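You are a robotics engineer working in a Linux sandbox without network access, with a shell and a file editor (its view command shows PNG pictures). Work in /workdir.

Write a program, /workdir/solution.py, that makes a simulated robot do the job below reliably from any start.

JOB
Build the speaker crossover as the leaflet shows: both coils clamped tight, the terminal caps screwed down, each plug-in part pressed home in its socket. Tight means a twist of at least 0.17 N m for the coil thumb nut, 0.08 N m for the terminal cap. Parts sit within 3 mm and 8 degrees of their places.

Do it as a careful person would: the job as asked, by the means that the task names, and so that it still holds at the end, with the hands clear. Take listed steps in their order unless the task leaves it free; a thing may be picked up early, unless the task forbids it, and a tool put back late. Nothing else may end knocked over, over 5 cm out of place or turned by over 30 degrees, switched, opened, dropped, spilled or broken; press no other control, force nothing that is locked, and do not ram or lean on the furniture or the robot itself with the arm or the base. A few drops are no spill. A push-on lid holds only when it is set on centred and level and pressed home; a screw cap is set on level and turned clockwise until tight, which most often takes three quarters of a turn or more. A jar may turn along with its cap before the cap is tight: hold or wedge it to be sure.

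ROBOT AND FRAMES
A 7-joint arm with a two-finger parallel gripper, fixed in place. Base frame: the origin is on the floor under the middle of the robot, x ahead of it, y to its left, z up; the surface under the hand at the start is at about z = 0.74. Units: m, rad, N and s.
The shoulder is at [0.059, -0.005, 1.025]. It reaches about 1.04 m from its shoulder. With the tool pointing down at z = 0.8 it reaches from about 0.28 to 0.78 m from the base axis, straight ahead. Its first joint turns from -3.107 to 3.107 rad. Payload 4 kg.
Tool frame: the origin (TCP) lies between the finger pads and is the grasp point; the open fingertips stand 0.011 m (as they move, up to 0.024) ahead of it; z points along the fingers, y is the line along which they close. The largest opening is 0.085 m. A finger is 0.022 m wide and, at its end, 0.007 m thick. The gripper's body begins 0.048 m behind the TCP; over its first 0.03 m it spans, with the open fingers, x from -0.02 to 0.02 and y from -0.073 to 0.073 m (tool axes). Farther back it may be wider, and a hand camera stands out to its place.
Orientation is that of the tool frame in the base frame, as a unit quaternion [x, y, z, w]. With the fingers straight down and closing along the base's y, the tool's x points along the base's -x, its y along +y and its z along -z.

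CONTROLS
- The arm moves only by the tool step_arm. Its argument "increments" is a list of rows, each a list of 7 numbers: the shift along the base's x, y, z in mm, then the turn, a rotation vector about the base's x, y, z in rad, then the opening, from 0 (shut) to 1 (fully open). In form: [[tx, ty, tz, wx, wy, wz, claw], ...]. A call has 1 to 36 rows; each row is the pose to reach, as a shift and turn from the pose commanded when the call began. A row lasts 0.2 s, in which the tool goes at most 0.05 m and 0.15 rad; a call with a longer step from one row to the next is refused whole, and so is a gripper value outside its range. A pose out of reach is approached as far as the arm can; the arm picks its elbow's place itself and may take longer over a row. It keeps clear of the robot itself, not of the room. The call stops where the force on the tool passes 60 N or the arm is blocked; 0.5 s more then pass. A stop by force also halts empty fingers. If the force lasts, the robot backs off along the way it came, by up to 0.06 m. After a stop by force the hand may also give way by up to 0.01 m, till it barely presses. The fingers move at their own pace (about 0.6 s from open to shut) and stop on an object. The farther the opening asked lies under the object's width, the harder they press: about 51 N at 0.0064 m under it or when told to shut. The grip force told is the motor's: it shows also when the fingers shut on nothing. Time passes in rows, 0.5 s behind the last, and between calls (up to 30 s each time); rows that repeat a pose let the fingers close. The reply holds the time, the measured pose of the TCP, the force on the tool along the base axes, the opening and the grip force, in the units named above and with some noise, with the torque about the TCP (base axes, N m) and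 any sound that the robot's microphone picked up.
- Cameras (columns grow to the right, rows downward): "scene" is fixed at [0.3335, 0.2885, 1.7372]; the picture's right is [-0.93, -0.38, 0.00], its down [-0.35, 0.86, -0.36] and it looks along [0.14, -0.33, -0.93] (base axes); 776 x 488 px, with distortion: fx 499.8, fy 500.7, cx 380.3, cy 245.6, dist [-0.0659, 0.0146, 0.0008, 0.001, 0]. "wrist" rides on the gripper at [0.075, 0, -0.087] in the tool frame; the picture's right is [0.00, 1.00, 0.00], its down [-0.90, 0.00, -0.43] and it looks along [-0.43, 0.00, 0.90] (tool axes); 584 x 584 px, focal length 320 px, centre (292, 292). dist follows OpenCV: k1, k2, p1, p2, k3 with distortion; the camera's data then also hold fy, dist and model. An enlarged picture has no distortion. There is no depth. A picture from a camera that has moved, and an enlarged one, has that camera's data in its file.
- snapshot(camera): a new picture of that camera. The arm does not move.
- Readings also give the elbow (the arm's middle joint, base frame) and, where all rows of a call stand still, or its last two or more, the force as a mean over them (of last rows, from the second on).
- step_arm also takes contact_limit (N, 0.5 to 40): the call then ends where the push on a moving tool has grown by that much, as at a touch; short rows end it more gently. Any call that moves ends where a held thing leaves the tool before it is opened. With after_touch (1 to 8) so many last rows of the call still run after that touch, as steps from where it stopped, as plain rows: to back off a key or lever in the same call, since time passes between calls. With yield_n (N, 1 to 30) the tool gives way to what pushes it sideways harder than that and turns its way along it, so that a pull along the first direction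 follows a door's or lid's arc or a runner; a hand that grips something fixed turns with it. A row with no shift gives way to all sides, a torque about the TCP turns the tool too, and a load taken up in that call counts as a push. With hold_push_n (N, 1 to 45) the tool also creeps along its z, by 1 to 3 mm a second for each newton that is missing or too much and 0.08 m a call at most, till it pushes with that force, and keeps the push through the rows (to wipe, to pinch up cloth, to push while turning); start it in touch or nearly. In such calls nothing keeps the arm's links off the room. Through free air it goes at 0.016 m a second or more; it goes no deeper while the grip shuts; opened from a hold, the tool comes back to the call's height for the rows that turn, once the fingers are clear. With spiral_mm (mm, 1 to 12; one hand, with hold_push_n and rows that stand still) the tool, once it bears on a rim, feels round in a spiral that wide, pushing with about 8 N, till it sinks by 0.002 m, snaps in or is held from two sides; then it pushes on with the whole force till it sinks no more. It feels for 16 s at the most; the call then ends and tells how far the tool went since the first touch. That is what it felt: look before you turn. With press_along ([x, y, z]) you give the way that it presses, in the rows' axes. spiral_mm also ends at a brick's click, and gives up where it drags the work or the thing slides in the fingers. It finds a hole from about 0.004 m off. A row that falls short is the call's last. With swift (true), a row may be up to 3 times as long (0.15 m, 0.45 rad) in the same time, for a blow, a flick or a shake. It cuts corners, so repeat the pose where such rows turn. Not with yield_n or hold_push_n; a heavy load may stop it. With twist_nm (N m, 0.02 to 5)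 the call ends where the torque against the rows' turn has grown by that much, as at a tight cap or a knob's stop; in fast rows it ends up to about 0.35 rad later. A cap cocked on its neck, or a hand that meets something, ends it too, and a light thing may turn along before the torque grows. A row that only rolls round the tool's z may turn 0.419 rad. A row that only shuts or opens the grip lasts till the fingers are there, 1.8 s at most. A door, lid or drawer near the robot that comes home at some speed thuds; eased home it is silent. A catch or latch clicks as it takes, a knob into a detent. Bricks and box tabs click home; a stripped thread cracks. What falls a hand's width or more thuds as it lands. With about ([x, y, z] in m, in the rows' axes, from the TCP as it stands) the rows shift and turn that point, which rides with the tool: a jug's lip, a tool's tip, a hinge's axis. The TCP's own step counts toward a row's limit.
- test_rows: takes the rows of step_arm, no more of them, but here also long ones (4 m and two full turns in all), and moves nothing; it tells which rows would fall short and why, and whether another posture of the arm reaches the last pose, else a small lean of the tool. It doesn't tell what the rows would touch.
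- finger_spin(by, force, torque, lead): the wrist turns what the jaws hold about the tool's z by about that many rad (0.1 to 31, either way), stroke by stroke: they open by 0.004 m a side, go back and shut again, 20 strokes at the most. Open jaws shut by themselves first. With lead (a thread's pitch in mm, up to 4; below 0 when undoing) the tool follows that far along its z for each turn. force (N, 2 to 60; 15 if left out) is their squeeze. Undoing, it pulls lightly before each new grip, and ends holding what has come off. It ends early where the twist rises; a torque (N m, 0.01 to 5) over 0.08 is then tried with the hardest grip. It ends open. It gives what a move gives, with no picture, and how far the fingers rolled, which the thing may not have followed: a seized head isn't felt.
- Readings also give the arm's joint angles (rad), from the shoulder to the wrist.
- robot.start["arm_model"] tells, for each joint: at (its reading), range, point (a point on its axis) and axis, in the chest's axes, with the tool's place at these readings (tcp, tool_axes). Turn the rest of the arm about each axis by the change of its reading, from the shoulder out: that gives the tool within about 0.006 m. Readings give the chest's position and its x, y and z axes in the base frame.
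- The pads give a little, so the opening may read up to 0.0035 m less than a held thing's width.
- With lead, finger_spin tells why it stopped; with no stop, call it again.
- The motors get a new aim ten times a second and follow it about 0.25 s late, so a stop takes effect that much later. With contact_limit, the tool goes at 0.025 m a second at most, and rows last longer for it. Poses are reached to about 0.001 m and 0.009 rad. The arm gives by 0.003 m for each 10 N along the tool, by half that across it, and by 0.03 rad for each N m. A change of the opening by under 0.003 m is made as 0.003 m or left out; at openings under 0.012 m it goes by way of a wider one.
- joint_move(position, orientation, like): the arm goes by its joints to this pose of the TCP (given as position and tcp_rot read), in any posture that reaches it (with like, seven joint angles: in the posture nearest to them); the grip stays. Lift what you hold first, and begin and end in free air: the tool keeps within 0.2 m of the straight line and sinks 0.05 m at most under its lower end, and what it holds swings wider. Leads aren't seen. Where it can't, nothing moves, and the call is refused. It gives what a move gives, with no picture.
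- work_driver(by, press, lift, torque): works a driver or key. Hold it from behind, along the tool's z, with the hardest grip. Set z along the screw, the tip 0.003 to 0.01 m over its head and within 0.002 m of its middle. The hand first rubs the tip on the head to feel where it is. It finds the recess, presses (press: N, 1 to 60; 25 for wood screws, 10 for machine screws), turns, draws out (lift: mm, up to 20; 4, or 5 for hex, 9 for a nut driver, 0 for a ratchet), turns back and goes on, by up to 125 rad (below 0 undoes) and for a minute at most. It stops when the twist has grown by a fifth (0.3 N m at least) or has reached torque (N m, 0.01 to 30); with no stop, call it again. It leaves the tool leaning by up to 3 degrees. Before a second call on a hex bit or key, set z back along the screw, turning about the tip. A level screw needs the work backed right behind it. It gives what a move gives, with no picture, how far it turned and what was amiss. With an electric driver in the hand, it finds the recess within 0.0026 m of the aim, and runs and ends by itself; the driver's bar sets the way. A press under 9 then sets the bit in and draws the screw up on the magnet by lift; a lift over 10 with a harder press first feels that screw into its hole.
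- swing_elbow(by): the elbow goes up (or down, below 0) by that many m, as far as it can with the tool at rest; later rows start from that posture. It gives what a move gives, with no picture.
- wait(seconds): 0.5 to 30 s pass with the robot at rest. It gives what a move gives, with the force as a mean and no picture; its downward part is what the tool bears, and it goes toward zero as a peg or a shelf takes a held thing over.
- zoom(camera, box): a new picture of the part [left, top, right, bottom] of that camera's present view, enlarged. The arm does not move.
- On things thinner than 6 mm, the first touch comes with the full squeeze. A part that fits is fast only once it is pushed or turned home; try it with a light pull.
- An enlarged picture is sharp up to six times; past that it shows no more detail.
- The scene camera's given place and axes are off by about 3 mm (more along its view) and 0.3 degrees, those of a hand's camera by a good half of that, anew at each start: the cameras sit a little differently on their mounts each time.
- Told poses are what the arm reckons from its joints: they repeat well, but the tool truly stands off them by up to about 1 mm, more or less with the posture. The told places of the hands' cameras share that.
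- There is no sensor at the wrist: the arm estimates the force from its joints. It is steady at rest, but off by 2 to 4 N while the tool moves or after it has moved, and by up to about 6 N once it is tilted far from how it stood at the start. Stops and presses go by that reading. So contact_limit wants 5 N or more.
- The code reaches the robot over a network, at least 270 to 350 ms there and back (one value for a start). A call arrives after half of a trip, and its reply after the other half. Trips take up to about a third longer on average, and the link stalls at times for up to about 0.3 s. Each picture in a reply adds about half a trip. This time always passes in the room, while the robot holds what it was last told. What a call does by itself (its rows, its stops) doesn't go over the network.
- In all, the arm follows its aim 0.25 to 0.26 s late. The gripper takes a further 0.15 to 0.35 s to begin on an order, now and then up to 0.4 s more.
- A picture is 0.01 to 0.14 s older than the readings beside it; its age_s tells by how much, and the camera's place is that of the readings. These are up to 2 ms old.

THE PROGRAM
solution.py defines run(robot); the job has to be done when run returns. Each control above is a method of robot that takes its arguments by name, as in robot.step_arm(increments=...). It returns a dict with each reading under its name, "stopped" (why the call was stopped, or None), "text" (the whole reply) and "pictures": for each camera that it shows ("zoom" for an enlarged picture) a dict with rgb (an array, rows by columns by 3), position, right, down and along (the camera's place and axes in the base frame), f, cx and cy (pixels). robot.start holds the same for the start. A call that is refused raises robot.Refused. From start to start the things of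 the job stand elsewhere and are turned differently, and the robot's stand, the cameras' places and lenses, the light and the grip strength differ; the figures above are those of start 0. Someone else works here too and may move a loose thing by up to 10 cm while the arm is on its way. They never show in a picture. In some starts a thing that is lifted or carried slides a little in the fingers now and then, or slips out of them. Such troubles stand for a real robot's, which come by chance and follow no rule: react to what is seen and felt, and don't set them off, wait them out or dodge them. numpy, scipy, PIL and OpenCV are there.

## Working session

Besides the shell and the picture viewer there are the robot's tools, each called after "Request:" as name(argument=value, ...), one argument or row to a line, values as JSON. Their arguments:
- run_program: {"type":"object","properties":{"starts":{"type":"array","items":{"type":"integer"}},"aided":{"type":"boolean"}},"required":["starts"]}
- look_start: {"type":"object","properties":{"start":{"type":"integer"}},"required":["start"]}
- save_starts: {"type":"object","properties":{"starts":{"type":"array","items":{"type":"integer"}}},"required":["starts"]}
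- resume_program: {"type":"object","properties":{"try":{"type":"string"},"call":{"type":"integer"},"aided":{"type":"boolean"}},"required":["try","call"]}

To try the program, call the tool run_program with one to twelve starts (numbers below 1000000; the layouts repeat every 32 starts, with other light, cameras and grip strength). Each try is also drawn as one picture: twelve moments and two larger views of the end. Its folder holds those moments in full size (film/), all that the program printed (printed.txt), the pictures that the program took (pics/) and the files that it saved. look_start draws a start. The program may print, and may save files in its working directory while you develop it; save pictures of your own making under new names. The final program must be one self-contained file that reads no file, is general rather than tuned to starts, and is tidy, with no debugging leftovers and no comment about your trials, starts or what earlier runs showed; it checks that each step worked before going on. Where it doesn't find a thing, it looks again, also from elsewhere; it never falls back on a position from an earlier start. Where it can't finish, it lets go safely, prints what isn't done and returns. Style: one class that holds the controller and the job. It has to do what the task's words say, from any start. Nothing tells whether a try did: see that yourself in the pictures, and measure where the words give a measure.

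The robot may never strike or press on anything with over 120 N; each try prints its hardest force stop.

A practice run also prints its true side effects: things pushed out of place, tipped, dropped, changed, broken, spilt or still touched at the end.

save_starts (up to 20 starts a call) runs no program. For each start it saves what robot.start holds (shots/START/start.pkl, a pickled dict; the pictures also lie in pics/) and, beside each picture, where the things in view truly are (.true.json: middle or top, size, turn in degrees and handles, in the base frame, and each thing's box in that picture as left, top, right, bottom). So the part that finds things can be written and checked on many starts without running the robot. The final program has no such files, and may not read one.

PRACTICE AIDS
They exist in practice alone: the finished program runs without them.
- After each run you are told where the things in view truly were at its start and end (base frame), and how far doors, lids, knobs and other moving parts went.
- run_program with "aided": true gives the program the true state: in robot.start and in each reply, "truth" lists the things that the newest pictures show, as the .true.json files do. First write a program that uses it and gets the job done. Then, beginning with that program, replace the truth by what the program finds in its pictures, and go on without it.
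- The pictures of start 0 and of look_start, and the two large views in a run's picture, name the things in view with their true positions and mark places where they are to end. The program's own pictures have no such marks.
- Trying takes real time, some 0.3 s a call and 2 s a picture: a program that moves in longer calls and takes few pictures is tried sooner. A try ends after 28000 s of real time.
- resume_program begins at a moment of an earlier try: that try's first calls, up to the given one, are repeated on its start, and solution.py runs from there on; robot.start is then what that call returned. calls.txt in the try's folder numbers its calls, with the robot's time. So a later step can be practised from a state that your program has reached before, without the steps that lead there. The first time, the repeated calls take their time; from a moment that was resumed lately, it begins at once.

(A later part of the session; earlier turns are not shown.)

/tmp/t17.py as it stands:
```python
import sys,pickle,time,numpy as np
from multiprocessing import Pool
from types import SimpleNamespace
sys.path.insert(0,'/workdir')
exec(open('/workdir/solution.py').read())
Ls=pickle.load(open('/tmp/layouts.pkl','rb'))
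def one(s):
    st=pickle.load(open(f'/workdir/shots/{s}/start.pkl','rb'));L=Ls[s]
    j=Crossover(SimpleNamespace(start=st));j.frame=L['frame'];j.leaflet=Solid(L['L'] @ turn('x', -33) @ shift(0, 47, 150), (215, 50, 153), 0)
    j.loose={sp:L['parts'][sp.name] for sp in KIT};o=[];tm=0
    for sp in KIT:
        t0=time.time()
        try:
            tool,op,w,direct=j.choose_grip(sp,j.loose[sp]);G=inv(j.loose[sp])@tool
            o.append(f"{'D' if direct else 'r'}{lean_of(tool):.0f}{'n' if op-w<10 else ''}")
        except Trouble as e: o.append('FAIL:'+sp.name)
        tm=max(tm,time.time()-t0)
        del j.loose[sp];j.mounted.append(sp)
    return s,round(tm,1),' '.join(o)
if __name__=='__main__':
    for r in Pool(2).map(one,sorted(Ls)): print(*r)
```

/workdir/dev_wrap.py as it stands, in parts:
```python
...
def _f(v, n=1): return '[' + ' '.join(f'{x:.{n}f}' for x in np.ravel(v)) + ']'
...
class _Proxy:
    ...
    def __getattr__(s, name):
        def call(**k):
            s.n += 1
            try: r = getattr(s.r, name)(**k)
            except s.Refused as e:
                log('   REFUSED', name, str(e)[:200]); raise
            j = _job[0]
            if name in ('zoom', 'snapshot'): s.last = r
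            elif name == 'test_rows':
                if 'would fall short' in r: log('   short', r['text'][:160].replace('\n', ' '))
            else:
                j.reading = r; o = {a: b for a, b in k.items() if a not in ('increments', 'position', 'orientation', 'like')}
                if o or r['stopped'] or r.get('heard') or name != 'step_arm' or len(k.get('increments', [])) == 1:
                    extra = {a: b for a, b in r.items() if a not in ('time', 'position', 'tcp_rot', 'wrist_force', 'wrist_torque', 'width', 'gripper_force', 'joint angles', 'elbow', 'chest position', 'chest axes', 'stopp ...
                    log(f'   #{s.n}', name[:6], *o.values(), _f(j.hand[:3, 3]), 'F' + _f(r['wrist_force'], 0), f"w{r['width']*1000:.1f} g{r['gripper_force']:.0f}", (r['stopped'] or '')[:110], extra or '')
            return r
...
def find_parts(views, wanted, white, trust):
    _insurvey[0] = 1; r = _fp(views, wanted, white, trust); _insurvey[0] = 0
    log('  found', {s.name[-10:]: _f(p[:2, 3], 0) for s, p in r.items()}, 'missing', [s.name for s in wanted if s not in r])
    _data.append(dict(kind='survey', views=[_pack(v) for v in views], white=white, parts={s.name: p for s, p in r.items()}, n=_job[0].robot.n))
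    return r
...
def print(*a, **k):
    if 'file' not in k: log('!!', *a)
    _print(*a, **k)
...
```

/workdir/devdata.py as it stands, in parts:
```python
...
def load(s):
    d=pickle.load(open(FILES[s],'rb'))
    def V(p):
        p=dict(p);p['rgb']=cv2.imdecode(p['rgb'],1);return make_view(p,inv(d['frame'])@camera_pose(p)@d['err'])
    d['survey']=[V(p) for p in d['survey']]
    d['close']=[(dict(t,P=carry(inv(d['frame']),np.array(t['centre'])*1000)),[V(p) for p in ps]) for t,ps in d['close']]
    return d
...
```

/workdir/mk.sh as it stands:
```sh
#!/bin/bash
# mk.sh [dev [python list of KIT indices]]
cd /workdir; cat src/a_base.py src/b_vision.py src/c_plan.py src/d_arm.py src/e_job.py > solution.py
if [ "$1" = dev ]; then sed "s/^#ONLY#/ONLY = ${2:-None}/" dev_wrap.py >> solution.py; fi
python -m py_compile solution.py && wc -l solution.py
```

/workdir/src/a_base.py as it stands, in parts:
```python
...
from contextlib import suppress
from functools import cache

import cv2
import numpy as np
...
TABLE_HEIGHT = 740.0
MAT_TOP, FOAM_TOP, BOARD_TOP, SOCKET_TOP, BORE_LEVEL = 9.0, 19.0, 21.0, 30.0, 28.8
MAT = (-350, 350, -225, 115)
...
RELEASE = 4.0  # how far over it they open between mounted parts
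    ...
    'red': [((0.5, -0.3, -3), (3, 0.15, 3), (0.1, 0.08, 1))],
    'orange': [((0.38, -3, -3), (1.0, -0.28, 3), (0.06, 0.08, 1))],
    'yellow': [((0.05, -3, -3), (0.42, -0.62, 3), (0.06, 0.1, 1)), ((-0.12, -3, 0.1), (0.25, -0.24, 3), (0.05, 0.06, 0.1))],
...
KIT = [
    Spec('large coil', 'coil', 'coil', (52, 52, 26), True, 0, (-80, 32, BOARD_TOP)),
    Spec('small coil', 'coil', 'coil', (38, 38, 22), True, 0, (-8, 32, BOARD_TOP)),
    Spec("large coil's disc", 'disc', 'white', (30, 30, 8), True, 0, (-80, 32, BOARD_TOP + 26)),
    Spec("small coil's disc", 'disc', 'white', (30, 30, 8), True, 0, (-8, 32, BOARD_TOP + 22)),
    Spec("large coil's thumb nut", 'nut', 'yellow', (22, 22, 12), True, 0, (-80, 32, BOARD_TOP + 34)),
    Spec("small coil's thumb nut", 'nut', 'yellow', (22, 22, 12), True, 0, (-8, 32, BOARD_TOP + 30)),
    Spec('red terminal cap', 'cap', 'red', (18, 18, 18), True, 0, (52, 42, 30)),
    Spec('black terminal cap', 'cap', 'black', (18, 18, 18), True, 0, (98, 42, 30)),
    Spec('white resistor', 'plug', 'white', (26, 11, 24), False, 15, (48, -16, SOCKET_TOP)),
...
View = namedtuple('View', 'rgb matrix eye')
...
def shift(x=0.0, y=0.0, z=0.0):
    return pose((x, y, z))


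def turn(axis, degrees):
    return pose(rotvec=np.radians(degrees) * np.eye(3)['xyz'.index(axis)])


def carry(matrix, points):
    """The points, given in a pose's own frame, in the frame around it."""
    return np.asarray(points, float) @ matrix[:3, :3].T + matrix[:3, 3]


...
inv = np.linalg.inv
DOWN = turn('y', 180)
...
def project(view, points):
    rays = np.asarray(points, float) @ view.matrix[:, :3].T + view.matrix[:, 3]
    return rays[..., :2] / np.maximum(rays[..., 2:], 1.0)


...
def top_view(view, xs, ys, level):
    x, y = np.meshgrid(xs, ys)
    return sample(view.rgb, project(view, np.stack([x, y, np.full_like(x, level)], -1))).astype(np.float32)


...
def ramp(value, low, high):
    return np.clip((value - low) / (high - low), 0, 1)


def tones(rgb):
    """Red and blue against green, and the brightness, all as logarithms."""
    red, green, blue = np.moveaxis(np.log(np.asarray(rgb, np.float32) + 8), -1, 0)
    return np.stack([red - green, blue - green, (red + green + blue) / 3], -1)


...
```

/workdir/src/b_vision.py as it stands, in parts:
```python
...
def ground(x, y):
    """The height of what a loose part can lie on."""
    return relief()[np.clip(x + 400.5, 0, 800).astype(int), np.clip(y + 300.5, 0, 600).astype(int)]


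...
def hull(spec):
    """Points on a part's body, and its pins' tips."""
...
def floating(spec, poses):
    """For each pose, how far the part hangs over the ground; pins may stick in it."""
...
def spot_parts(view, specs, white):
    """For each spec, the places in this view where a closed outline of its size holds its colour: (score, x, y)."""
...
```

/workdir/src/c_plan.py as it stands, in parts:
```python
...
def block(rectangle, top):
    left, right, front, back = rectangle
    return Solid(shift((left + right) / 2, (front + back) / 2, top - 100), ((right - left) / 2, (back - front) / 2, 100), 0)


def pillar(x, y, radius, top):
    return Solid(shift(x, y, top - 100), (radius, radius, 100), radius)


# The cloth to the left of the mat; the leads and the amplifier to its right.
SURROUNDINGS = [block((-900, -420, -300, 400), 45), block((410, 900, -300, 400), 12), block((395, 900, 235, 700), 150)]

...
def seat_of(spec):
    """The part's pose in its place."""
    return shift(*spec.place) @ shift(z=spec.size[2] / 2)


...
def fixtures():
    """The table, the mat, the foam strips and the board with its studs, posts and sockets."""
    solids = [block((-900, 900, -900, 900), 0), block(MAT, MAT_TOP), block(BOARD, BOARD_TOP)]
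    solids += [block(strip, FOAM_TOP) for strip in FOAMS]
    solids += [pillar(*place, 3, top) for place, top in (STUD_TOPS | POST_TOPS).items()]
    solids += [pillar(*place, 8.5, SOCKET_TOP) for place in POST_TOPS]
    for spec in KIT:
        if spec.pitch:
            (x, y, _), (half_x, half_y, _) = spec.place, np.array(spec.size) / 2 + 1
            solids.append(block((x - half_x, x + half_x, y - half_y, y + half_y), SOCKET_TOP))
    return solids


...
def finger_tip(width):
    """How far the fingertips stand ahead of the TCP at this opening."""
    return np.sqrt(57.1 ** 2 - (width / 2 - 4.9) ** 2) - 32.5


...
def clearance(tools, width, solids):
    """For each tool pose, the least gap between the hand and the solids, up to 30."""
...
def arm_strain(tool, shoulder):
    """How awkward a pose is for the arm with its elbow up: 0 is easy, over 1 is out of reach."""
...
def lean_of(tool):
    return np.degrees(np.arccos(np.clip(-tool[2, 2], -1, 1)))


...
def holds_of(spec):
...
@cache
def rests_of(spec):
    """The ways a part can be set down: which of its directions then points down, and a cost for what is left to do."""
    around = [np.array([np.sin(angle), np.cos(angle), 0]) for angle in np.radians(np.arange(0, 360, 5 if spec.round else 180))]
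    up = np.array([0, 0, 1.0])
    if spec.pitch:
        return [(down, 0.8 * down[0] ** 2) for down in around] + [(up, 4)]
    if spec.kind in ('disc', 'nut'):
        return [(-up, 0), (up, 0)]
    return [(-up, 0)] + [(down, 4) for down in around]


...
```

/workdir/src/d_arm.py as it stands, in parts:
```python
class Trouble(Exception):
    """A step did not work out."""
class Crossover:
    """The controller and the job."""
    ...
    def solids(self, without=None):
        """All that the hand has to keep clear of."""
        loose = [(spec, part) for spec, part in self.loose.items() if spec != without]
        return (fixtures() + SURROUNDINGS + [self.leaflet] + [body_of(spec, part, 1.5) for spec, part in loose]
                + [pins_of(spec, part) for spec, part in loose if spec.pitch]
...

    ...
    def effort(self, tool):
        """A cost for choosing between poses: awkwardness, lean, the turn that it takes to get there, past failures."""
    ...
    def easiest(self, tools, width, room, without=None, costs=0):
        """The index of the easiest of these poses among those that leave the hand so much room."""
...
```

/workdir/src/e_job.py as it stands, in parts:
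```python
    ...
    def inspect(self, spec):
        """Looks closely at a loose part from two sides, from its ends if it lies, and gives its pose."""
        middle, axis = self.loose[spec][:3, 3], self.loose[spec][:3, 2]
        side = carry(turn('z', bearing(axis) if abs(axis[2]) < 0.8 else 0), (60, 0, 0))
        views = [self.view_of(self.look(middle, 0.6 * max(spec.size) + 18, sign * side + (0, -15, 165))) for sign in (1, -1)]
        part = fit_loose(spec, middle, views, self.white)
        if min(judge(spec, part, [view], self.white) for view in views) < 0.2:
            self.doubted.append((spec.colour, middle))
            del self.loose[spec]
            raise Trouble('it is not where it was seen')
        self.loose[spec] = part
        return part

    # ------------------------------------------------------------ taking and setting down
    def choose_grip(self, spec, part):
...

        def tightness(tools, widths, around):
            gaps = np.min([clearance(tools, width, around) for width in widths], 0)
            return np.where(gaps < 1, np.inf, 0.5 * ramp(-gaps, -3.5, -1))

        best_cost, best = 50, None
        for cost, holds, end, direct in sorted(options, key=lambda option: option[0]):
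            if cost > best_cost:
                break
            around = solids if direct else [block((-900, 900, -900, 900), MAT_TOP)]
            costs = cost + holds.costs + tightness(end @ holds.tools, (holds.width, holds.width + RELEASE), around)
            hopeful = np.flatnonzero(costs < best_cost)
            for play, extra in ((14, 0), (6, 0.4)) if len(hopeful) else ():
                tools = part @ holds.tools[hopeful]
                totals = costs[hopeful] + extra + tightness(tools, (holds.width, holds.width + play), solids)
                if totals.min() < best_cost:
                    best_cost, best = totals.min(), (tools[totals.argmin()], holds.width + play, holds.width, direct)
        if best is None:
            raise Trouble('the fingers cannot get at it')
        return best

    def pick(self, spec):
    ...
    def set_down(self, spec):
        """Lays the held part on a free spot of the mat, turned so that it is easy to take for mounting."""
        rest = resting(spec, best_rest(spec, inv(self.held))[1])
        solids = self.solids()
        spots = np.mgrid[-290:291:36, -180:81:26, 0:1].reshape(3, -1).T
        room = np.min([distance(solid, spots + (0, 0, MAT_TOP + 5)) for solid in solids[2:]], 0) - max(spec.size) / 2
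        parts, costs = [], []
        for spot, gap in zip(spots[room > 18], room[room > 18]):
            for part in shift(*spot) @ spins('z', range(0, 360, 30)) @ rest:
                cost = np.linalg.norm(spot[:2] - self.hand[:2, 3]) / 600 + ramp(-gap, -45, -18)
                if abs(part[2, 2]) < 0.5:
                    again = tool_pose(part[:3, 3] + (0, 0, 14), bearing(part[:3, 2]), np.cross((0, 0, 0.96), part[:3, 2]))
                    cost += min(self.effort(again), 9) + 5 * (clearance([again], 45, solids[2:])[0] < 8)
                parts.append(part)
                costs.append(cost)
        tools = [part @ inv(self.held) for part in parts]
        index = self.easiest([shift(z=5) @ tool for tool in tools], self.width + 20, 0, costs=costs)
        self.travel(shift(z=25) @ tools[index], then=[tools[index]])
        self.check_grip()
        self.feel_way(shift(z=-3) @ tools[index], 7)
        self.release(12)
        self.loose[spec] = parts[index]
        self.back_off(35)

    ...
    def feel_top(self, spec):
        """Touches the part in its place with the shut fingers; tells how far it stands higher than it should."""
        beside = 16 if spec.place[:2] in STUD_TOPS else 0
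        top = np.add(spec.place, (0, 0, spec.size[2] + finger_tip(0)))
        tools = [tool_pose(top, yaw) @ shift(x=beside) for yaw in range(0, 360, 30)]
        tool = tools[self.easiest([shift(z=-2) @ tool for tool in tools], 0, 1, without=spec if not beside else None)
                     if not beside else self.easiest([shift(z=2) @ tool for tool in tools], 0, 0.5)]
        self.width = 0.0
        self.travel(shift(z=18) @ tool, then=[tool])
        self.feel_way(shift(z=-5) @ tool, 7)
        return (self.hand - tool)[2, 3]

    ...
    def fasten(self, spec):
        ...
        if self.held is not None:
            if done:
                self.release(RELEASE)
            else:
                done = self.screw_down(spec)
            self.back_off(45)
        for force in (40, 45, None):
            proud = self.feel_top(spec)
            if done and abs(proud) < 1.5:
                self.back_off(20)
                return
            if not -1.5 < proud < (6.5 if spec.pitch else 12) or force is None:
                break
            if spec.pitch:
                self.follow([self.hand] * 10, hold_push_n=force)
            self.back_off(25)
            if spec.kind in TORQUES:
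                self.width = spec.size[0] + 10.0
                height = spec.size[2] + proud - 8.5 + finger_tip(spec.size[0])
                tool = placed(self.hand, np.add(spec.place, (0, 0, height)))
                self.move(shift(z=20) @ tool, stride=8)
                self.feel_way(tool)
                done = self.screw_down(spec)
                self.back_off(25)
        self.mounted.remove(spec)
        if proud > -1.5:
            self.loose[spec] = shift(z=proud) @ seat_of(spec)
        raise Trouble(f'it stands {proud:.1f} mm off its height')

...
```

View /workdir/pics/a.png

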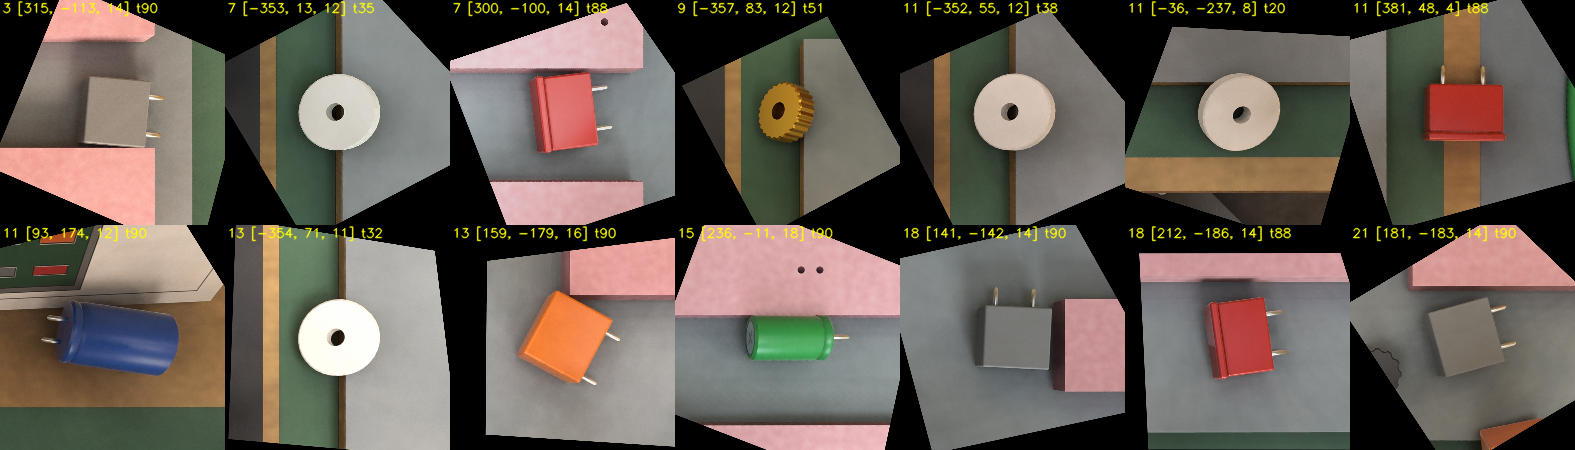

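Request:
run_program(
  starts=[0,4],
  aided=true,
)

```text
start 0: the program ran to its end; ended at 946 s after 490 calls; force stops 0; side effects: cross base was pushed out of place; picture: runs/018_start0/film.png
truly, at the start (base frame, m): large copper coil middle [0.635, 0.247, 0.762], turned 157.0 degrees; coil clamp disc middle [0.572, 0.323, 0.753], turned 9.0 degrees; small copper coil middle [0.701, 0.129, 0.757], turned 11.0 degrees; coil clamp disc middle [0.365, 0.123, 0.753], turned -20.0 degrees; coil thumb nut middle [0.422, 0.158, 0.755], turned 3.0 degrees; coil thumb nut middle [0.432, 0.276, 0.755], turned 4.0 degrees; terminal cap middle [0.395, -0.113, 0.758], turned -135.0 degrees; terminal cap middle [0.543, 0.217, 0.758], turned 73.0 degrees; bass capacitor middle [0.703, -0.096, 0.753], turned -16.0 degrees; midrange capacitor middle [0.66, -0.217, 0.749], turned 9.0 degrees; film capacitor middle [0.604, -0.188, 0.756], turned -99.0 degrees; cement resistor middle [0.389, -0.367, 0.745], turned -118.0 degrees; cement resistor middle [0.316, -0.161, 0.754], turned 3.0 degrees; speaker relay middle [0.338, -0.28, 0.758], turned -121.0 degrees; speaker fuse middle [0.483, -0.324, 0.754], turned 65.0 degrees; grey job board middle [0.5, 0.0, 0.749], turned -98.0 degrees
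truly, at the end (base frame, m): large copper coil middle [0.507, 0.005, 0.774], turned 77.0 degrees; coil clamp disc middle [0.572, 0.323, 0.753], turned 9.0 degrees; small copper coil middle [0.701, 0.129, 0.757], turned 11.0 degrees; coil clamp disc middle [0.365, 0.123, 0.753], turned -20.0 degrees; coil thumb nut middle [0.422, 0.158, 0.755], turned 3.0 degrees; coil thumb nut middle [0.432, 0.276, 0.755], turned 4.0 degrees; terminal cap middle [0.391, -0.059, 0.778], turned -122.0 degrees; terminal cap middle [0.543, 0.217, 0.758], turned 73.0 degrees; bass capacitor middle [0.703, -0.096, 0.753], turned -16.0 degrees; midrange capacitor middle [0.66, -0.217, 0.749], turned 9.0 degrees; film capacitor middle [0.604, -0.188, 0.756], turned -99.0 degrees; cement resistor middle [0.389, -0.367, 0.745], turned -118.0 degrees; cement resistor middle [0.316, -0.161, 0.754], turned 3.0 degrees; speaker relay middle [0.337, -0.28, 0.758], turned -121.0 degrees; speaker fuse middle [0.483, -0.324, 0.754], turned 65.0 degrees; crossover leaflet middle [0.828, -0.06, 0.873], turned -101.0 degrees
red terminal cap: it stands -1.7 mm off its height
red terminal cap: the arm was stopped on its way
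red terminal cap: it is not where it was seen
red terminal cap: it is not where it was seen
red terminal cap: it is not where it was seen
red terminal cap: it was not found
red terminal cap: it was not found
red terminal cap: it was not found
red terminal cap: it was not found
red terminal cap: it was not found
Not done: red terminal cap, black terminal cap, white resistor, grey resistor, relay, fuse, film capacitor, midrange capacitor, bass capacitor

start 4: the program ran to its end; ended at 949 s after 477 calls; force stops 0; side effects: cross base was pushed out of place; picture: runs/018_start4/film.png
truly, at the start (base frame, m): large copper coil middle [0.526, 0.368, 0.762], turned -52.0 degrees; coil clamp disc middle [0.433, 0.409, 0.753], turned 104.0 degrees; small copper coil middle [0.614, 0.379, 0.76], turned -44.0 degrees; coil clamp disc middle [0.346, 0.324, 0.753], turned -96.0 degrees; coil thumb nut middle [0.374, 0.224, 0.755], turned -13.0 degrees; coil thumb nut middle [0.599, 0.522, 0.755], turned -84.0 degrees; terminal cap middle [0.511, -0.047, 0.758], turned 37.0 degrees; terminal cap middle [0.4, 0.442, 0.758], turned -173.0 degrees; bass capacitor middle [0.704, 0.167, 0.76], turned -25.0 degrees; midrange capacitor middle [0.723, 0.138, 0.749], turned 24.0 degrees; film capacitor middle [0.692, 0.021, 0.756], turned 128.0 degrees; cement resistor middle [0.404, -0.046, 0.754], turned 134.0 degrees; cement resistor middle [0.714, -0.114, 0.754], turned -65.0 degrees; speaker relay middle [0.52, -0.117, 0.755], turned 56.0 degrees; speaker fuse middle [0.409, 0.004, 0.754], turned -159.0 degrees; grey job board middle [0.523, 0.178, 0.749], turned -81.0 degrees
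truly, at the end (base frame, m): large copper coil middle [0.527, 0.189, 0.776], turned -125.0 degrees; coil clamp disc middle [0.433, 0.409, 0.753], turned 104.0 degrees; small copper coil middle [0.614, 0.379, 0.76], turned -44.0 degrees; coil clamp disc middle [0.346, 0.324, 0.753], turned -96.0 degrees; coil thumb nut middle [0.374, 0.224, 0.755], turned -13.0 degrees; coil thumb nut middle [0.599, 0.522, 0.755], turned -84.0 degrees; terminal cap middle [0.441, 0.089, 0.786], turned 4.0 degrees; terminal cap middle [0.4, 0.442, 0.758], turned -173.0 degrees; bass capacitor middle [0.704, 0.168, 0.76], turned -17.0 degrees; midrange capacitor middle [0.723, 0.138, 0.749], turned 24.0 degrees; film capacitor middle [0.692, 0.021, 0.756], turned 128.0 degrees; cement resistor middle [0.404, -0.046, 0.754], turned 134.0 degrees; cement resistor middle [0.714, -0.114, 0.754], turned -65.0 degrees; speaker relay middle [0.52, -0.117, 0.755], turned 56.0 degrees; speaker fuse middle [0.41, 0.004, 0.755], turned -159.0 degrees; crossover board middle [0.448, 0.155, 0.782], turned -135.0 degrees
red terminal cap: it stands -2.1 mm off its height
red terminal cap: the arm was stopped on its way
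red terminal cap: it is not where it was seen
red terminal cap: it was not found
red terminal cap: it is not where it was seen
red terminal cap: it was not found
red terminal cap: it was not found
red terminal cap: it was not found
red terminal cap: it was not found
red terminal cap: the fingers met something
Not done: red terminal cap, black terminal cap, white resistor, grey resistor, relay, fuse, film capacitor, midrange capacitor, bass capacitor
```

```bash
cd /workdir && head -52 runs/018_start0/log.txt | cut -c1-250; grep -n -A3 "finger" runs/018_start4/log.txt | cut -c1-250 | head -12
```

```text
  18.1 #12 install large coil
  18.1 #12 survey 
  61.4   found {'large coil': '[-263 45]', 'small coil': '[-155 126]', "oil's disc": '[-103 -206]', ' thumb nut': '[-146 -154]', 'rminal cap': '[-221 -42]', 'e resistor': '[378 -119]', 'y resistor': '[189 -215]', 'relay': '[298 -181]', 'fuse': '[325 
  93.4   seen [-262.9 45.5 22.0] z[-0.00 -0.00 1.00] x[-0.94 -0.33 -0.00] [0.48 0.44] flat err[0.6 0.5 0.4] tilt0
  93.4   grip [-262.9 45.5 33.1] z[0.00 0.00 -1.00] x[-0.65 -0.76 -0.00] lean0 open14 direct=True strain0.0
 100.2    #57 step_a 10 [-262.9 45.6 33.2] F[2 0 1] w66.0 g0  {"joints allow a turn about the tool's z of": [5.411, -1.745]}
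 102.3    #58 step_a [-263.2 45.6 33.6] F[2 0 2] w52.4 g49  {"joints allow a turn about the tool's z of": [5.411, -1.745]}
 103.7 #59 mount large coil
 106.7   held d [-0.7 -0.5 1.0] rot [-0.1 -0.1 2.4] sc0.52/0.39 err[-0.4 -0.6 1.4] tilt1/1
 112.4    #64 step_a 8 [-79.7 32.5 45.3] F[1 -0 5] w52.4 g50  {"joints allow a turn about the tool's z of": [5.585, -2.094]}
 114.3    #65 step_a [-79.5 32.2 45.4] F[2 -1 2] w56.4 g0  {"joints allow a turn about the tool's z of": [5.585, -2.094]}
 120.0    #69 step_a 7 [-93.6 24.3 70.8] F[2 1 1] w0.0 g41 stopped in row 6: the force on the tool changed by as much as was asked; the commanded pose now lies on the ro {"joints allow a turn about the tool's z of": [5.585, -2.094], 'stopped in row 6
 120.0   proud -0.61
 121.3 #70 install red terminal cap
 129.2   seen [126.2 -143.8 18.0] z[0.00 -0.00 1.00] x[-0.37 0.93 0.00] [0.54 0.56] flat err[0.2 -0.4 0.4] tilt0
 129.2   grip [126.2 -143.8 37.0] z[-0.00 0.00 -1.00] x[-0.60 0.80 0.00] lean0 open14 direct=True strain0.0
 135.1    #79 step_a 10 [126.1 -144.7 37.3] F[2 -1 -0] w32.0 g0  {"joints allow a turn about the tool's z of": [5.061, -3.491]}
 136.7    #80 step_a [126.3 -144.5 37.6] F[2 -1 -0] w18.0 g35  {"joints allow a turn about the tool's z of": [5.061, -3.491]}
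 138.2 #81 mount red terminal cap
 141.2   held d [0.3 0.1 0.2] rot [0.0 0.1 0.0] sc0.47/0.44 err[0.4 -0.2 0.3] tilt0/0
 145.2    #86 step_a 8 [52.4 41.4 60.7] F[1 -0 2] w18.0 g35 stopped in row 4: the force on the tool changed by as much as was asked; the commanded pose now lies on the ro {"joints allow a turn about the tool's z of": [4.538, -3.142], 'stopped in row 
 208.8    #87 finger 20 20 0.14 1 [51.5 42.1 57.8] F[2 0 -0] w27.6 g0  {'fingers rolled': 16.755, 'strokes': 6}
 233.4    #88 finger 20 20 0.14 1 [50.8 42.0 57.8] F[1 1 1] w26.8 g0 the twist at the wrist rose to the torque asked for {'fingers rolled': 1.658, 'strokes': 3}
 239.5    #92 step_a 7 [51.8 42.0 70.7] F[2 -1 3] w0.0 g41 stopped in row 6: the force on the tool changed by as much as was asked; the commanded pose now lies on the ro {"joints allow a turn about the tool's z of": [2.793, -4.887], 'stopped in row 6
 239.5   proud -1.71
 239.5 !! red terminal cap: it stands -1.7 mm off its height
 239.5 #92 free_hand red terminal cap
 240.8 #93 survey 
 281.2   found {'small coil': '[-155 126]', "oil's disc": '[-330 -28]', ' thumb nut': '[-146 -154]', 'rminal cap': '[-221 -42]', 'e resistor': '[378 -118]', 'y resistor': '[189 -215]', 'fuse': '[325 -23]', ' capacitor': '[63 160]'} missing ['relay']
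 309.2   seen [53.7 41.9 40.7] z[0.31 -0.02 -0.95] x[0.78 0.58 0.24] [0.44 0.50]  err[1.7 -0.3 3.1] tilt0
 309.2   grip [68.7 38.9 55.5] z[-0.82 0.15 -0.55] x[0.55 -0.06 -0.84] lean57 open14 direct=False strain0.0
 319.4    #138 step_a 10 [68.9 38.6 55.5] F[2 -0 0] w32.4 g0  {"joints allow a turn about the tool's z of": [2.618, -5.061]}
 320.9    #139 step_a [68.9 39.1 55.6] F[3 -1 1] w18.0 g44  {"joints allow a turn about the tool's z of": [2.618, -5.061]}
 322.3 #140 set_down red terminal cap
 326.3    #142 step_a [83.6 -27.9 138.5] F[3 -2 1] w11.2 g0 stopped in row 10: the held thing left the tool; the commanded pose is now the measured one {"joints allow a turn about the tool's z of": [3.491, -4.538], 'stopped in row 10': 'the held thin
 326.3 !! red terminal cap: the arm was stopped on its way
 326.3 #142 free_hand red terminal cap
 327.4    #143 step_a [85.3 -30.4 142.6] F[4 -2 1] w11.2 g0  {"joints allow a turn about the tool's z of": [3.491, -4.538]}
 327.4 #143 survey 
 369.4   found {'small coil': '[-155 126]', "oil's disc": '[-103 -206]', ' thumb nut': '[-146 -154]', 'rminal cap': '[-221 -42]', 'e resistor': '[378 -118]', 'y resistor': '[189 -215]', 'fuse': '[325 -23]', ' capacitor': '[63 159]'} missing ['relay']
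 399.7   seen [77.0 5.3 40.8] z[-0.36 0.01 0.93] x[-0.28 -0.95 -0.10] [0.46 0.52]  err[1.9 -0.7 3.2] tilt0
 399.7   grip [70.1 5.5 58.4] z[0.36 -0.01 -0.93] x[-0.93 0.04 -0.36] lean21 open14 direct=False strain0.0
 408.0    #188 step_a 10 [69.7 5.9 58.9] F[2 -0 1] w32.0 g0  {"joints allow a turn about the tool's z of": [5.236, -2.618]}
 410.2    #189 step_a [69.6 5.9 58.9] F[2 0 2] w18.0 g44  {"joints allow a turn about the tool's z of": [5.236, -2.618]}
 411.6 #190 set_down red terminal cap
 416.2    #193 step_a 7 [74.4 -154.0 63.1] F[3 2 -15] w18.0 g44 stopped in row 4: the force on the tool changed by as much as was asked; the commanded pose now lies on the ro {"joints allow a turn about the tool's z of": [5.585, -2.967], 'stopped in 
 418.1    #194 step_a [74.5 -153.8 63.5] F[2 1 0] w30.0 g0  {"joints allow a turn about the tool's z of": [5.585, -2.967]}
 426.0   seen [72.6 -151.8 20.5] z[0.21 -0.04 0.98] x[-0.07 -1.00 -0.03] [0.32 0.06]  err[-0.3 0.9 -17.1] tilt0
 426.0 !! red terminal cap: it is not where it was seen
 426.0 #201 free_hand red terminal cap
 428.0    #202 step_a [64.7 -118.7 100.4] F[1 0 -1] w85.2 g0  {"joints allow a turn about the tool's z of": [6.283, -1.92]}
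 428.0 #202 survey 
22: 209.7    #87 finger 20 20 0.14 1 [51.5 42.3 58.1] F[2 2 -0] w26.2 g0  {'fingers rolled': 16.406, 'strokes': 6}
23: 234.7    #88 finger 20 20 0.14 1 [52.0 42.4 57.9] F[0 1 -0] w26.9 g0 the twist at the wrist rose to the torque asked for {'fingers rolled': 2.077, 'strokes': 3}
24- 240.2    #92 step_a 7 [51.9 42.5 70.3] F[-2 1 6] w0.0 g45  {"joints allow a turn about the tool's z of": [1.92, -5.236]}
25- 240.2   proud -2.05
26- 240.2 !! red terminal cap: it stands -2.1 mm off its height
--
88: 945.2 !! red terminal cap: the fingers met something
89- 945.2 #475 free_hand red terminal cap
90- 949.1 !! Not done: red terminal cap, black terminal cap, white resistor, grey resistor, relay, fuse, film capacitor, midrange capacitor, bass capacitor
```

```bash
cd /workdir
python - <<'E'
a=open('src/a_base.py').read()
a=a.replace("(52, 42, 30))","(52, 42, POST_SEAT))").replace("(98, 42, 30))","(98, 42, POST_SEAT))")
a=a.replace("MAT_TOP, FOAM_TOP, BOARD_TOP, SOCKET_TOP, BORE_LEVEL = 9.0, 19.0, 21.0, 30.0, 28.8","MAT_TOP, FOAM_TOP, BOARD_TOP, POST_SEAT, SOCKET_TOP, BORE_LEVEL = 9.0, 19.0, 21.0, 28.7, 30.0, 28.8")
a=a.replace("from functools import cache\n","from functools import cache\nfrom itertools import product\n")
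open('src/a_base.py','w').write(a)
c=open('src/c_plan.py').read()
c=c.replace("pillar(*place, 8.5, SOCKET_TOP)","pillar(*place, 8.5, POST_SEAT)").replace("block((410, 900, -300, 400), 12)","block((420, 900, -300, 400), 10)")
c=c.replace('''@cache
def rests_of''','''def pinches_of(spec, part):
    """Rough grips from all sides, by whatever faces, corners or pins stand out: (tool pose, width, cost)."""
    points = carry(part, np.vstack(hull(spec)))
    lowest = max(points[:, 2].min(), ground(*part[:2, 3]))
    for yaw, pitch, aside in product(range(0, 360, 10), (0, 15, -15, 30, -30), (0, 3, -3, 6, -6)):
        tips = shift(*part[:2, 3], lowest + 1.5 + 11 * abs(np.sin(np.radians(pitch))))
        tips = tips @ turn('z', yaw) @ shift(x=aside) @ turn('y', pitch) @ DOWN
        x, y, z = carry(inv(tips), points).T
        x, y = (values[(np.abs(x) < 11.5) & (z < 0)] for values in (x, y))
        if len(y) > 5:
            low, high = y.min(), y.max()
            first, second = x[y < low + 1.2].mean(), x[y > high - 1.2].mean()
            tool = tips @ shift(y=(low + high) / 2, z=-finger_tip(high - low))
            yield tool, round(high - low), abs(first - second) / 6 + abs(first + second) / 20 + abs(aside) / 15


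@cache
def rests_of''')
open('src/c_plan.py','w').write(c)
e=open('src/e_job.py').read()
e=e.replace('''        def tightness(tools, widths, around):
            gaps = np.min([clearance(tools, width, around) for width in widths], 0)
            return np.where(gaps < 1, np.inf, 0.5 * ramp(-gaps, -3.5, -1))
''','''        def tightness(tools, widths, around, least):
            gaps = np.min([clearance(tools, width, around) for width in widths], 0)
            return np.where(gaps < least, np.inf, 0.5 * ramp(-gaps, -3.5, -1) + 3 * np.maximum(1 - gaps, 0))
''').replace("(holds.width, holds.width + RELEASE), around)","(holds.width, holds.width + RELEASE), around, 1)").replace("(holds.width, holds.width + play), solids)","(holds.width, holds.width + play), solids, -0.7 * (not direct) + direct)")
e=e.replace('''        if best is None:
            raise Trouble('the fingers cannot get at it')
        return best
''','''        if best is None or best_cost > 8.5:
            for tool, width, cost in pinches_of(spec, part):
                cost += 7.5 + self.effort(tool)
                if cost < best_cost and (cost := cost + tightness([tool], (width, width + 6), solids, -0.7)[0]) < best_cost:
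                    best_cost, best = cost, (tool, width + 6, width, False)
        if best is None:
            raise Trouble('the fingers cannot get at it')
        return best
''')
open('src/e_job.py','w').write(e)
t=open('/tmp/t17.py').read()
t=t.replace("o.append(f\"{'D' if direct else 'r'}","o.append(f\"{'D' if direct else 'r' if w in sp.size[:2] and (not sp.pitch or abs(G[2,1])<.01) else 'P'+str(w)+'/'}").replace("{'n' if op-w<10 else ''}","{'n' if op-w<10 else ''}{'!' if clearance([tool],op,j.solids(sp))[0]<1 else ''}")
open('/tmp/t17.py','w').write(t)
E
./mk.sh; OMP_NUM_THREADS=1 python /tmp/t17.py
cat > dd.py <<'E'
"""offline access to a dev run's data.pkl"""
import sys,glob,pickle,time,re
import numpy as np,cv2
exec(''.join(open(f'/workdir/src/{f}.py').read() for f in ('a_base','b_vision','c_plan','d_arm','e_job')))
import devdata as _d
save,mosaic,overlay=_d.save,_d.mosaic,_d.overlay
np.set_printoptions(precision=1,suppress=True,linewidth=200)
SPEC={s.name:s for s in KIT}
def rec(run,kind=None):
    d=pickle.load(open(f'/workdir/runs/{run}/data.pkl','rb'))['data']
    out=[]
    for r in d:
        if kind in (None,r['kind']):
            r['views']=[View(cv2.imdecode(v[0],1),v[1],v[2]) for v in r['views']];r['run']=run
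            if 'spec' in r: r['spec']=SPEC[r['spec']]
            out.append(r)
    return out
E
cat > /tmp/t19.py <<'E'
import sys;sys.path.insert(0,'/workdir')
from dd import *
for r in rec('018_start0','survey')[:3]:
    sp=SPEC['relay'];p=np.array([298,-181,16.])
    for v in r['views']:
        q=project(v,p)
        if np.abs(q-292).max()<330:
            print(q,[(round(float(s),2),x,y) for s,x,y in spot_parts(v,[sp],r['white'])[0] if np.hypot(x-298,y+181)<25],end=' ; ')
    print()
E
OMP_NUM_THREADS=1 python /tmp/t19.py
```

```text
1360 solution.py
0 2.2 D0 r3 D0 D0 D0 D0 D0 D0 r0n r0 r4 r0 D60 r5n D57n
3 4.9 r15 r32 D0 D0 D0 D0 D0 D0 r45 P33/0n D55 r0 D50 D50 r15
4 2.2 D0 D0 D0 D0 D0 r20 D0 D0 r0 D60 r0 r0 r0 r3n r7
7 4.8 D0 r3 FAIL:large coil's disc D0 r15 D0 D0 D0 D60 r0 D60 P31/0n! D60 r2 D50n
8 2.9 D0 r20 r10 D0 D0 D0 D0 r57 D50 D60 D60 r0 D50 D50 r0
9 6.2 r30 r10 D0 D0 D0 FAIL:small coil's thumb nut D0 D0 D50 D50n r0 r16 r0 r20n! D55
11 8.8 r11 D0 FAIL:large coil's disc r15n r8 D0 r49 P25/30n D60 r0 D60 r0 D60 r5 P48/15n
13 4.3 D0 D0 FAIL:large coil's disc D0 D0 D0 r2 D0 D60 D55 r0 r0 r14 D55 D60
15 14.3 r12 D0 D0 D0 D0 D0 D0 D0 r0 D60 r0 r0 D55 P39/30n D50
18 9.1 r28 r3 D0 D0 D0 D0 r60 D0 D60 P33/0n r0 P30/0n D50 r1n r23n
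21 4.7 D0 D0 D0 D0 D0 D0 D0 D0 r0n P32/0n r27 D60n r0 r16! D60
[560.5 503.9] [(0.46, np.float64(297.2759085776313), np.float64(-181.0))] ; [288.1 294. ] [(0.94, np.float64(299.24772706318504), np.float64(-181.0))] ; [215.3 573.7] [(0.28, np.float64(298.3117320572811), np.float64(-175.7647861995669))] ; 
[564.8  13.1] [(0.18, np.float64(290.1387530752114), np.float64(-179.0))] ; [391.4 353.6] [(0.29, np.float64(297.255310461178), np.float64(-179.0))] ; 
[221.8 222.7] [(0.26, np.float64(297.864567205076), np.float64(-175.0))] ; [592.5 321. ] [] ; 
```

```bash
cd /workdir && cat > /tmp/t19.py <<'E'
import sys;sys.path.insert(0,'/workdir')
from dd import *
from types import SimpleNamespace
ims=[]
for r in rec('018_start0','survey')[:3]:
    sp=SPEC['relay'];p=np.array([298,-181,20.])
    for v in r['views']:
        q=project(v,p)
        if np.abs(q-292).max()<280:
            xs=np.arange(-40,40,.5);im=top_view(v,298+xs,-181-xs,20);ims.append(im)
            print((np.median(tones(im[70:90,70:90]).reshape(-1,3),0)-r['white']).astype(float).round(2).tolist(),end=' ')
print();save(ims,8)
Ls=pickle.load(open('/tmp/layouts.pkl','rb'))
for s,k in [(7,2),(9,5),(11,2),(13,2),(11,7),(15,13)]:
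    st=pickle.load(open(f'/workdir/shots/{s}/start.pkl','rb'));L=Ls[s];sp=KIT[k]
    j=Crossover(SimpleNamespace(start=st));j.frame=L['frame'];part=L['parts'][sp.name]
    print(s,part[:3,3],part[:3,2]*10,'shoulder',j.shoulder,'r',np.linalg.norm((part[:3,3]-j.shoulder)[:2]).round(),'float',floating(sp,part[None]))
    res=[]
    for h in holds_of(sp):
        t=part@h.tools[0]
        if lean_of(t)<61 and arm_strain(part@h.tools[h.costs.argmin()],j.shoulder)<.9:
            g=np.minimum(*[clearance(part@h.tools,w,fixtures()) for w in (h.width,h.width+6)]);res.append((round(g.max(),1),h.pitch,round(lean_of(t)),round(t[2,1],2)))
    print('   ',[tuple(map(float,x)) for x in sorted(res,reverse=True)[:4]])
E
OMP_NUM_THREADS=1 python /tmp/t19.py
```

```text
[0.58, -0.8, -0.1] [0.51, -0.43, -0.04] [0.37, -0.23, 0.21] [0.36, -0.23, 0.21] 
7 [-352.8   13.    11.9] [-5.8  0.   8.2] shoulder [ 110.4 -487.4  284.6] r 682.0 float [0.3]
    [(3.1, 35.0, 10.0, 0.18), (3.1, 30.0, 11.0, 0.18), (3.1, -30.0, 11.0, -0.18), (3.1, -35.0, 10.0, -0.18)]
9 [-357.4   82.7   11.6] [-8.4  0.1  5.5] shoulder [ 200.2 -545.   285.1] r 840.0 float [-0.4]
    [(6.1, 90.0, 35.0, 0.16), (6.1, 85.0, 30.0, 0.16), (6.1, -85.0, 30.0, -0.16), (6.1, -90.0, 35.0, -0.16)]
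11 [-352.4   54.6   11.6] [-6.2  0.   7.9] shoulder [  73.8 -482.2  284.5] r 685.0 float [-0.5]
    [(3.1, 35.0, 11.0, 0.19), (3.1, -35.0, 11.0, -0.19), (2.9, 40.0, 12.0, 0.19), (2.9, -40.0, 12.0, -0.19)]
13 [-353.9   70.7   11.1] [-5.3 -0.   8.5] shoulder [  80.3 -485.8  284.6] r 706.0 float [-0.1]
    [(3.1, 30.0, 14.0, 0.23), (3.1, -30.0, 14.0, -0.23), (2.9, 35.0, 15.0, 0.23), (2.9, -35.0, 15.0, -0.23)]
11 [-393.7  207.9   10.6] [1.8 9.7 1.7] shoulder [  73.8 -482.2  284.5] r 834.0 float [0.6]
    [(5.7, 135.0, 55.0, -0.05), (5.5, 120.0, 40.0, -0.05), (5.5, -120.0, 40.0, 0.05), (5.2, 140.0, 60.0, -0.05)]
15 [236.1 -11.5  18. ] [-10.  -0.  -0.] shoulder [  97.3 -512.3  284.9] r 520.0 float [0.3]
    [(-0.8, 90.0, 13.0, 0.23), (-0.8, -90.0, 13.0, -0.23), (-1.0, 95.0, 14.0, 0.23), (-1.0, 85.0, 14.0, 0.23)]
```

View /workdir/pics/a.png

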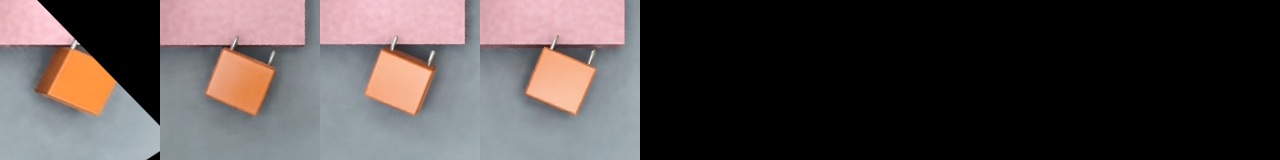

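```bash
cd /workdir && python - <<'E'
a=open('src/a_base.py').read()
a=a.replace("'orange': [((0.38, -3, -3), (1.0, -0.28, 3), (0.06, 0.08, 1))],","'orange': [((0.38, -3, -3), (1.0, -0.28, 3), (0.06, 0.08, 1)), ((0.25, -0.4, 0.08), (0.6, -0.14, 3), (0.05, 0.04, 0.08))],")
open('src/a_base.py','w').write(a)
c=open('src/c_plan.py').read()
c=c.replace('''    if spec.kind in ('disc', 'nut'):
        return [(-up, 0), (up, 0)]
    return [(-up, 0)] + [(down, 4) for down in around]
''','''    return [(-up, 0)] + [(up, 0)] * (spec.kind in ('disc', 'nut')) + [(down, 2.5) for down in around]
''').replace("+ [(up, 4)]","+ [(up, 3)]")
c=c.replace("abs(first + second) / 20 + abs(aside) / 15","abs(first + second) / 30 + abs(pitch) / 40")
open('src/c_plan.py','w').write(c)
e=open('src/e_job.py').read()
e=e.replace("[block((-900, 900, -900, 900), MAT_TOP)]","[block((-900, 900, -900, 900), MAT_TOP - 4)]").replace("[shift(z=5) @ tool for tool in tools], self.width + 20","[shift(z=8) @ tool for tool in tools], self.width + 20")
e=e.replace('''            if not -1.5 < proud < (6.5 if spec.pitch else 12) or force is None:''','''            if not -3 < proud < (6.5 if spec.pitch else 12) or force is None:''')
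e=e.replace("if done and abs(proud) < 1.5:","if done and -3 < proud < 1.2:")
e=e.replace('''        self.mounted.remove(spec)
        if proud > -1.5:
            self.loose[spec] = shift(z=proud) @ seat_of(spec)
        raise''','''        if proud < -3 or spec.pitch and proud > 6.5:
            self.mounted.remove(spec)
        raise''')
e=e.replace('''        self.loose[spec] = part
        return part
''','''        self.loose[spec] = part
        return part
''')
e=e.replace('''        tool = tools[self.easiest([shift(z=-2) @ tool for tool in tools], 0, 1, without=spec if not beside else None)
                     if not beside else self.easiest([shift(z=2) @ tool for tool in tools], 0, 0.5)]
''','''        tool = tools[self.easiest([shift(z=2) @ tool for tool in tools], 0, 1)]
''')
open('src/e_job.py','w').write(e)
w=open('dev_wrap.py').read()
w=w.replace("if a not in ('time',","if not a.startswith(('joints allow', 'stopped in')) and a not in ('time',").replace("(r['stopped'] or '')[:110]","(r['stopped'] or '').replace('the force on the tool changed by as much as was asked', 'TOUCH').replace('stopped in ', '').split('; the commanded')[0][:130]")
w=w.replace("{s.name[-10:]: _f(p[:2, 3], 0) for s, p in r.items()}","' '.join(str(KIT.index(s)) + _f(p[:2, 3], 0) for s, p in r.items())")
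open('dev_wrap.py','w').write(w)
E
./mk.sh; OMP_NUM_THREADS=1 python /tmp/t17.py; ./mk.sh dev "[8,9,11,13]"
```

```text
1356 solution.py
0 1.9 D0 r5 D0 D0 D0 D0 D0 D0 r0n r0 r2 r0 D60 r5n D57n
3 3.0 r15 r32 D0 D0 D0 D0 D0 D0 r45 P33/0n D55 r0 D50 D50 r15
4 2.0 D0 D0 D0 D0 D0 r20 D0 D0 r0 D60 r0 r0 r0 r3n r7
7 4.8 D0 r3 r10 D0 r15 D0 D0 D0 D60 r0 D60 P30/0n D60 r2 D50n
8 1.5 D0 r20 r10 D0 D0 D0 D0 r2 D50 D60 D60 r0 D50 D50 r0
9 4.6 r30 r10 D0 D0 D0 r44 D0 D0 D50 D50n r0 r16 r0 r20n! D55
11 9.2 r11 D0 r11 r7 r3 D0 r6 P25/30n D60 r0 D60 r0 D60 r5 P49/0n
13 1.9 D0 D0 r14 D0 D0 D0 r2 D0 D60 D55 r0 r0 r14 D55 D60
15 12.8 r12 D0 D0 D0 D0 D0 D0 D0 r0 D60 r0 r0 D55 P38/0n D50
18 7.0 r28 r3 D0 D0 D0 D0 r7 D0 D60 P32/0n r0 P37/0n D50 r1n r23n
21 3.5 D0 D0 D0 D0 D0 D0 D0 D0 r0n P35/0n r27 D60n r0 r16! D60
1432 solution.py
```

Request:
run_program(
  starts=[0,18],
  aided=true,
)

```text
start 0: the program ran to its end; ended at 1311 s after 752 calls; force stops 0; side effects: none; picture: runs/019_start0/film.png
truly, at the start (base frame, m): large copper coil middle [0.635, 0.247, 0.762], turned 157.0 degrees; coil clamp disc middle [0.572, 0.323, 0.753], turned 9.0 degrees; small copper coil middle [0.701, 0.129, 0.757], turned 11.0 degrees; coil clamp disc middle [0.365, 0.123, 0.753], turned -20.0 degrees; coil thumb nut middle [0.422, 0.158, 0.755], turned 3.0 degrees; coil thumb nut middle [0.432, 0.276, 0.755], turned 4.0 degrees; terminal cap middle [0.395, -0.113, 0.758], turned -135.0 degrees; terminal cap middle [0.543, 0.217, 0.758], turned 73.0 degrees; bass capacitor middle [0.703, -0.096, 0.753], turned -16.0 degrees; midrange capacitor middle [0.66, -0.217, 0.749], turned 9.0 degrees; film capacitor middle [0.604, -0.188, 0.756], turned -99.0 degrees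; cement resistor middle [0.389, -0.367, 0.745], turned -118.0 degrees; cement resistor middle [0.316, -0.161, 0.754], turned 3.0 degrees; speaker relay middle [0.338, -0.28, 0.758], turned -121.0 degrees; speaker fuse middle [0.483, -0.324, 0.754], turned 65.0 degrees; grey job board middle [0.5, 0.0, 0.749], turned -98.0 degrees
truly, at the end (base frame, m): large copper coil middle [0.635, 0.247, 0.762], turned 157.0 degrees; coil clamp disc middle [0.572, 0.323, 0.753], turned 9.0 degrees; small copper coil middle [0.701, 0.129, 0.757], turned 10.0 degrees; coil clamp disc middle [0.365, 0.123, 0.753], turned -20.0 degrees; coil thumb nut middle [0.422, 0.158, 0.755], turned 3.0 degrees; coil thumb nut middle [0.432, 0.276, 0.755], turned 4.0 degrees; terminal cap middle [0.395, -0.113, 0.758], turned -135.0 degrees; terminal cap middle [0.543, 0.217, 0.758], turned 73.0 degrees; bass capacitor middle [0.703, -0.096, 0.753], turned -16.0 degrees; midrange capacitor middle [0.66, -0.217, 0.749], turned 9.0 degrees; film capacitor middle [0.604, -0.188, 0.756], turned -99.0 degrees; cement resistor middle [0.532, -0.053, 0.778], turned -98.0 degrees; cement resistor middle [0.495, -0.048, 0.778], turned -98.0 degrees; speaker relay middle [0.337, -0.28, 0.758], turned -121.0 degrees; speaker fuse middle [0.395, -0.023, 0.754], turned 143.0 degrees; grey job board middle [0.5, 0.0, 0.749], turned -98.0 degrees
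fuse: it cannot be turned the right way
fuse: it cannot be turned the right way
fuse: it cannot be turned the right way
fuse: it cannot be turned the right way
fuse: it cannot be turned the right way
fuse: it cannot be turned the right way
fuse: it cannot be turned the right way
fuse: it cannot be turned the right way
fuse: it cannot be turned the right way
fuse: it cannot be turned the right way
Not done: fuse, film capacitor, midrange capacitor, bass capacitor

start 18: the program ran to its end; ended at 413 s after 205 calls; force stops 0; side effects: none; picture: runs/019_start18/film.png
truly, at the start (base frame, m): large copper coil middle [0.804, 0.243, 0.759], turned 93.0 degrees; coil clamp disc middle [0.457, 0.259, 0.753], turned -129.0 degrees; small copper coil middle [0.74, -0.022, 0.757], turned 0.0 degrees; coil clamp disc middle [0.54, 0.18, 0.753], turned -169.0 degrees; coil thumb nut middle [0.528, 0.275, 0.755], turned 75.0 degrees; coil thumb nut middle [0.595, 0.312, 0.755], turned -104.0 degrees; terminal cap middle [0.355, -0.021, 0.749], turned 74.0 degrees; terminal cap middle [0.379, -0.334, 0.749], turned 161.0 degrees; bass capacitor middle [0.532, -0.292, 0.761], turned -3.0 degrees; midrange capacitor middle [0.651, -0.161, 0.758], turned -10.0 degrees; film capacitor middle [0.659, -0.224, 0.756], turned 163.0 degrees; cement resistor middle [0.482, -0.019, 0.754], turned 170.0 degrees; cement resistor middle [0.453, -0.107, 0.754], turned -105.0 degrees; speaker relay middle [0.419, 0.005, 0.755], turned -99.0 degrees; speaker fuse middle [0.39, -0.169, 0.754], turned 175.0 degrees; grey job board middle [0.565, 0.013, 0.749], turned -103.0 degrees
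truly, at the end (base frame, m): large copper coil middle [0.804, 0.243, 0.759], turned 93.0 degrees; coil clamp disc middle [0.457, 0.259, 0.753], turned -129.0 degrees; small copper coil middle [0.74, -0.022, 0.757], turned 0.0 degrees; coil clamp disc middle [0.54, 0.18, 0.753], turned -169.0 degrees; coil thumb nut middle [0.528, 0.275, 0.755], turned 75.0 degrees; coil thumb nut middle [0.595, 0.312, 0.755], turned -104.0 degrees; terminal cap middle [0.355, -0.021, 0.749], turned 74.0 degrees; terminal cap middle [0.379, -0.334, 0.749], turned 161.0 degrees; bass capacitor middle [0.534, -0.292, 0.762], turned -22.0 degrees; midrange capacitor middle [0.589, 0.053, 0.781], turned -102.0 degrees; cement resistor middle [0.592, -0.043, 0.778], turned -103.0 degrees; cement resistor middle [0.555, -0.034, 0.778], turned -103.0 degrees; speaker relay middle [0.419, 0.005, 0.755], turned -99.0 degrees; speaker fuse middle [0.546, -0.077, 0.777], turned -103.0 degrees; crossover board middle [0.618, 0.001, 0.777], turned -103.0 degrees; grey job board middle [0.565, 0.013, 0.749], turned -103.0 degrees
The crossover is built.
```

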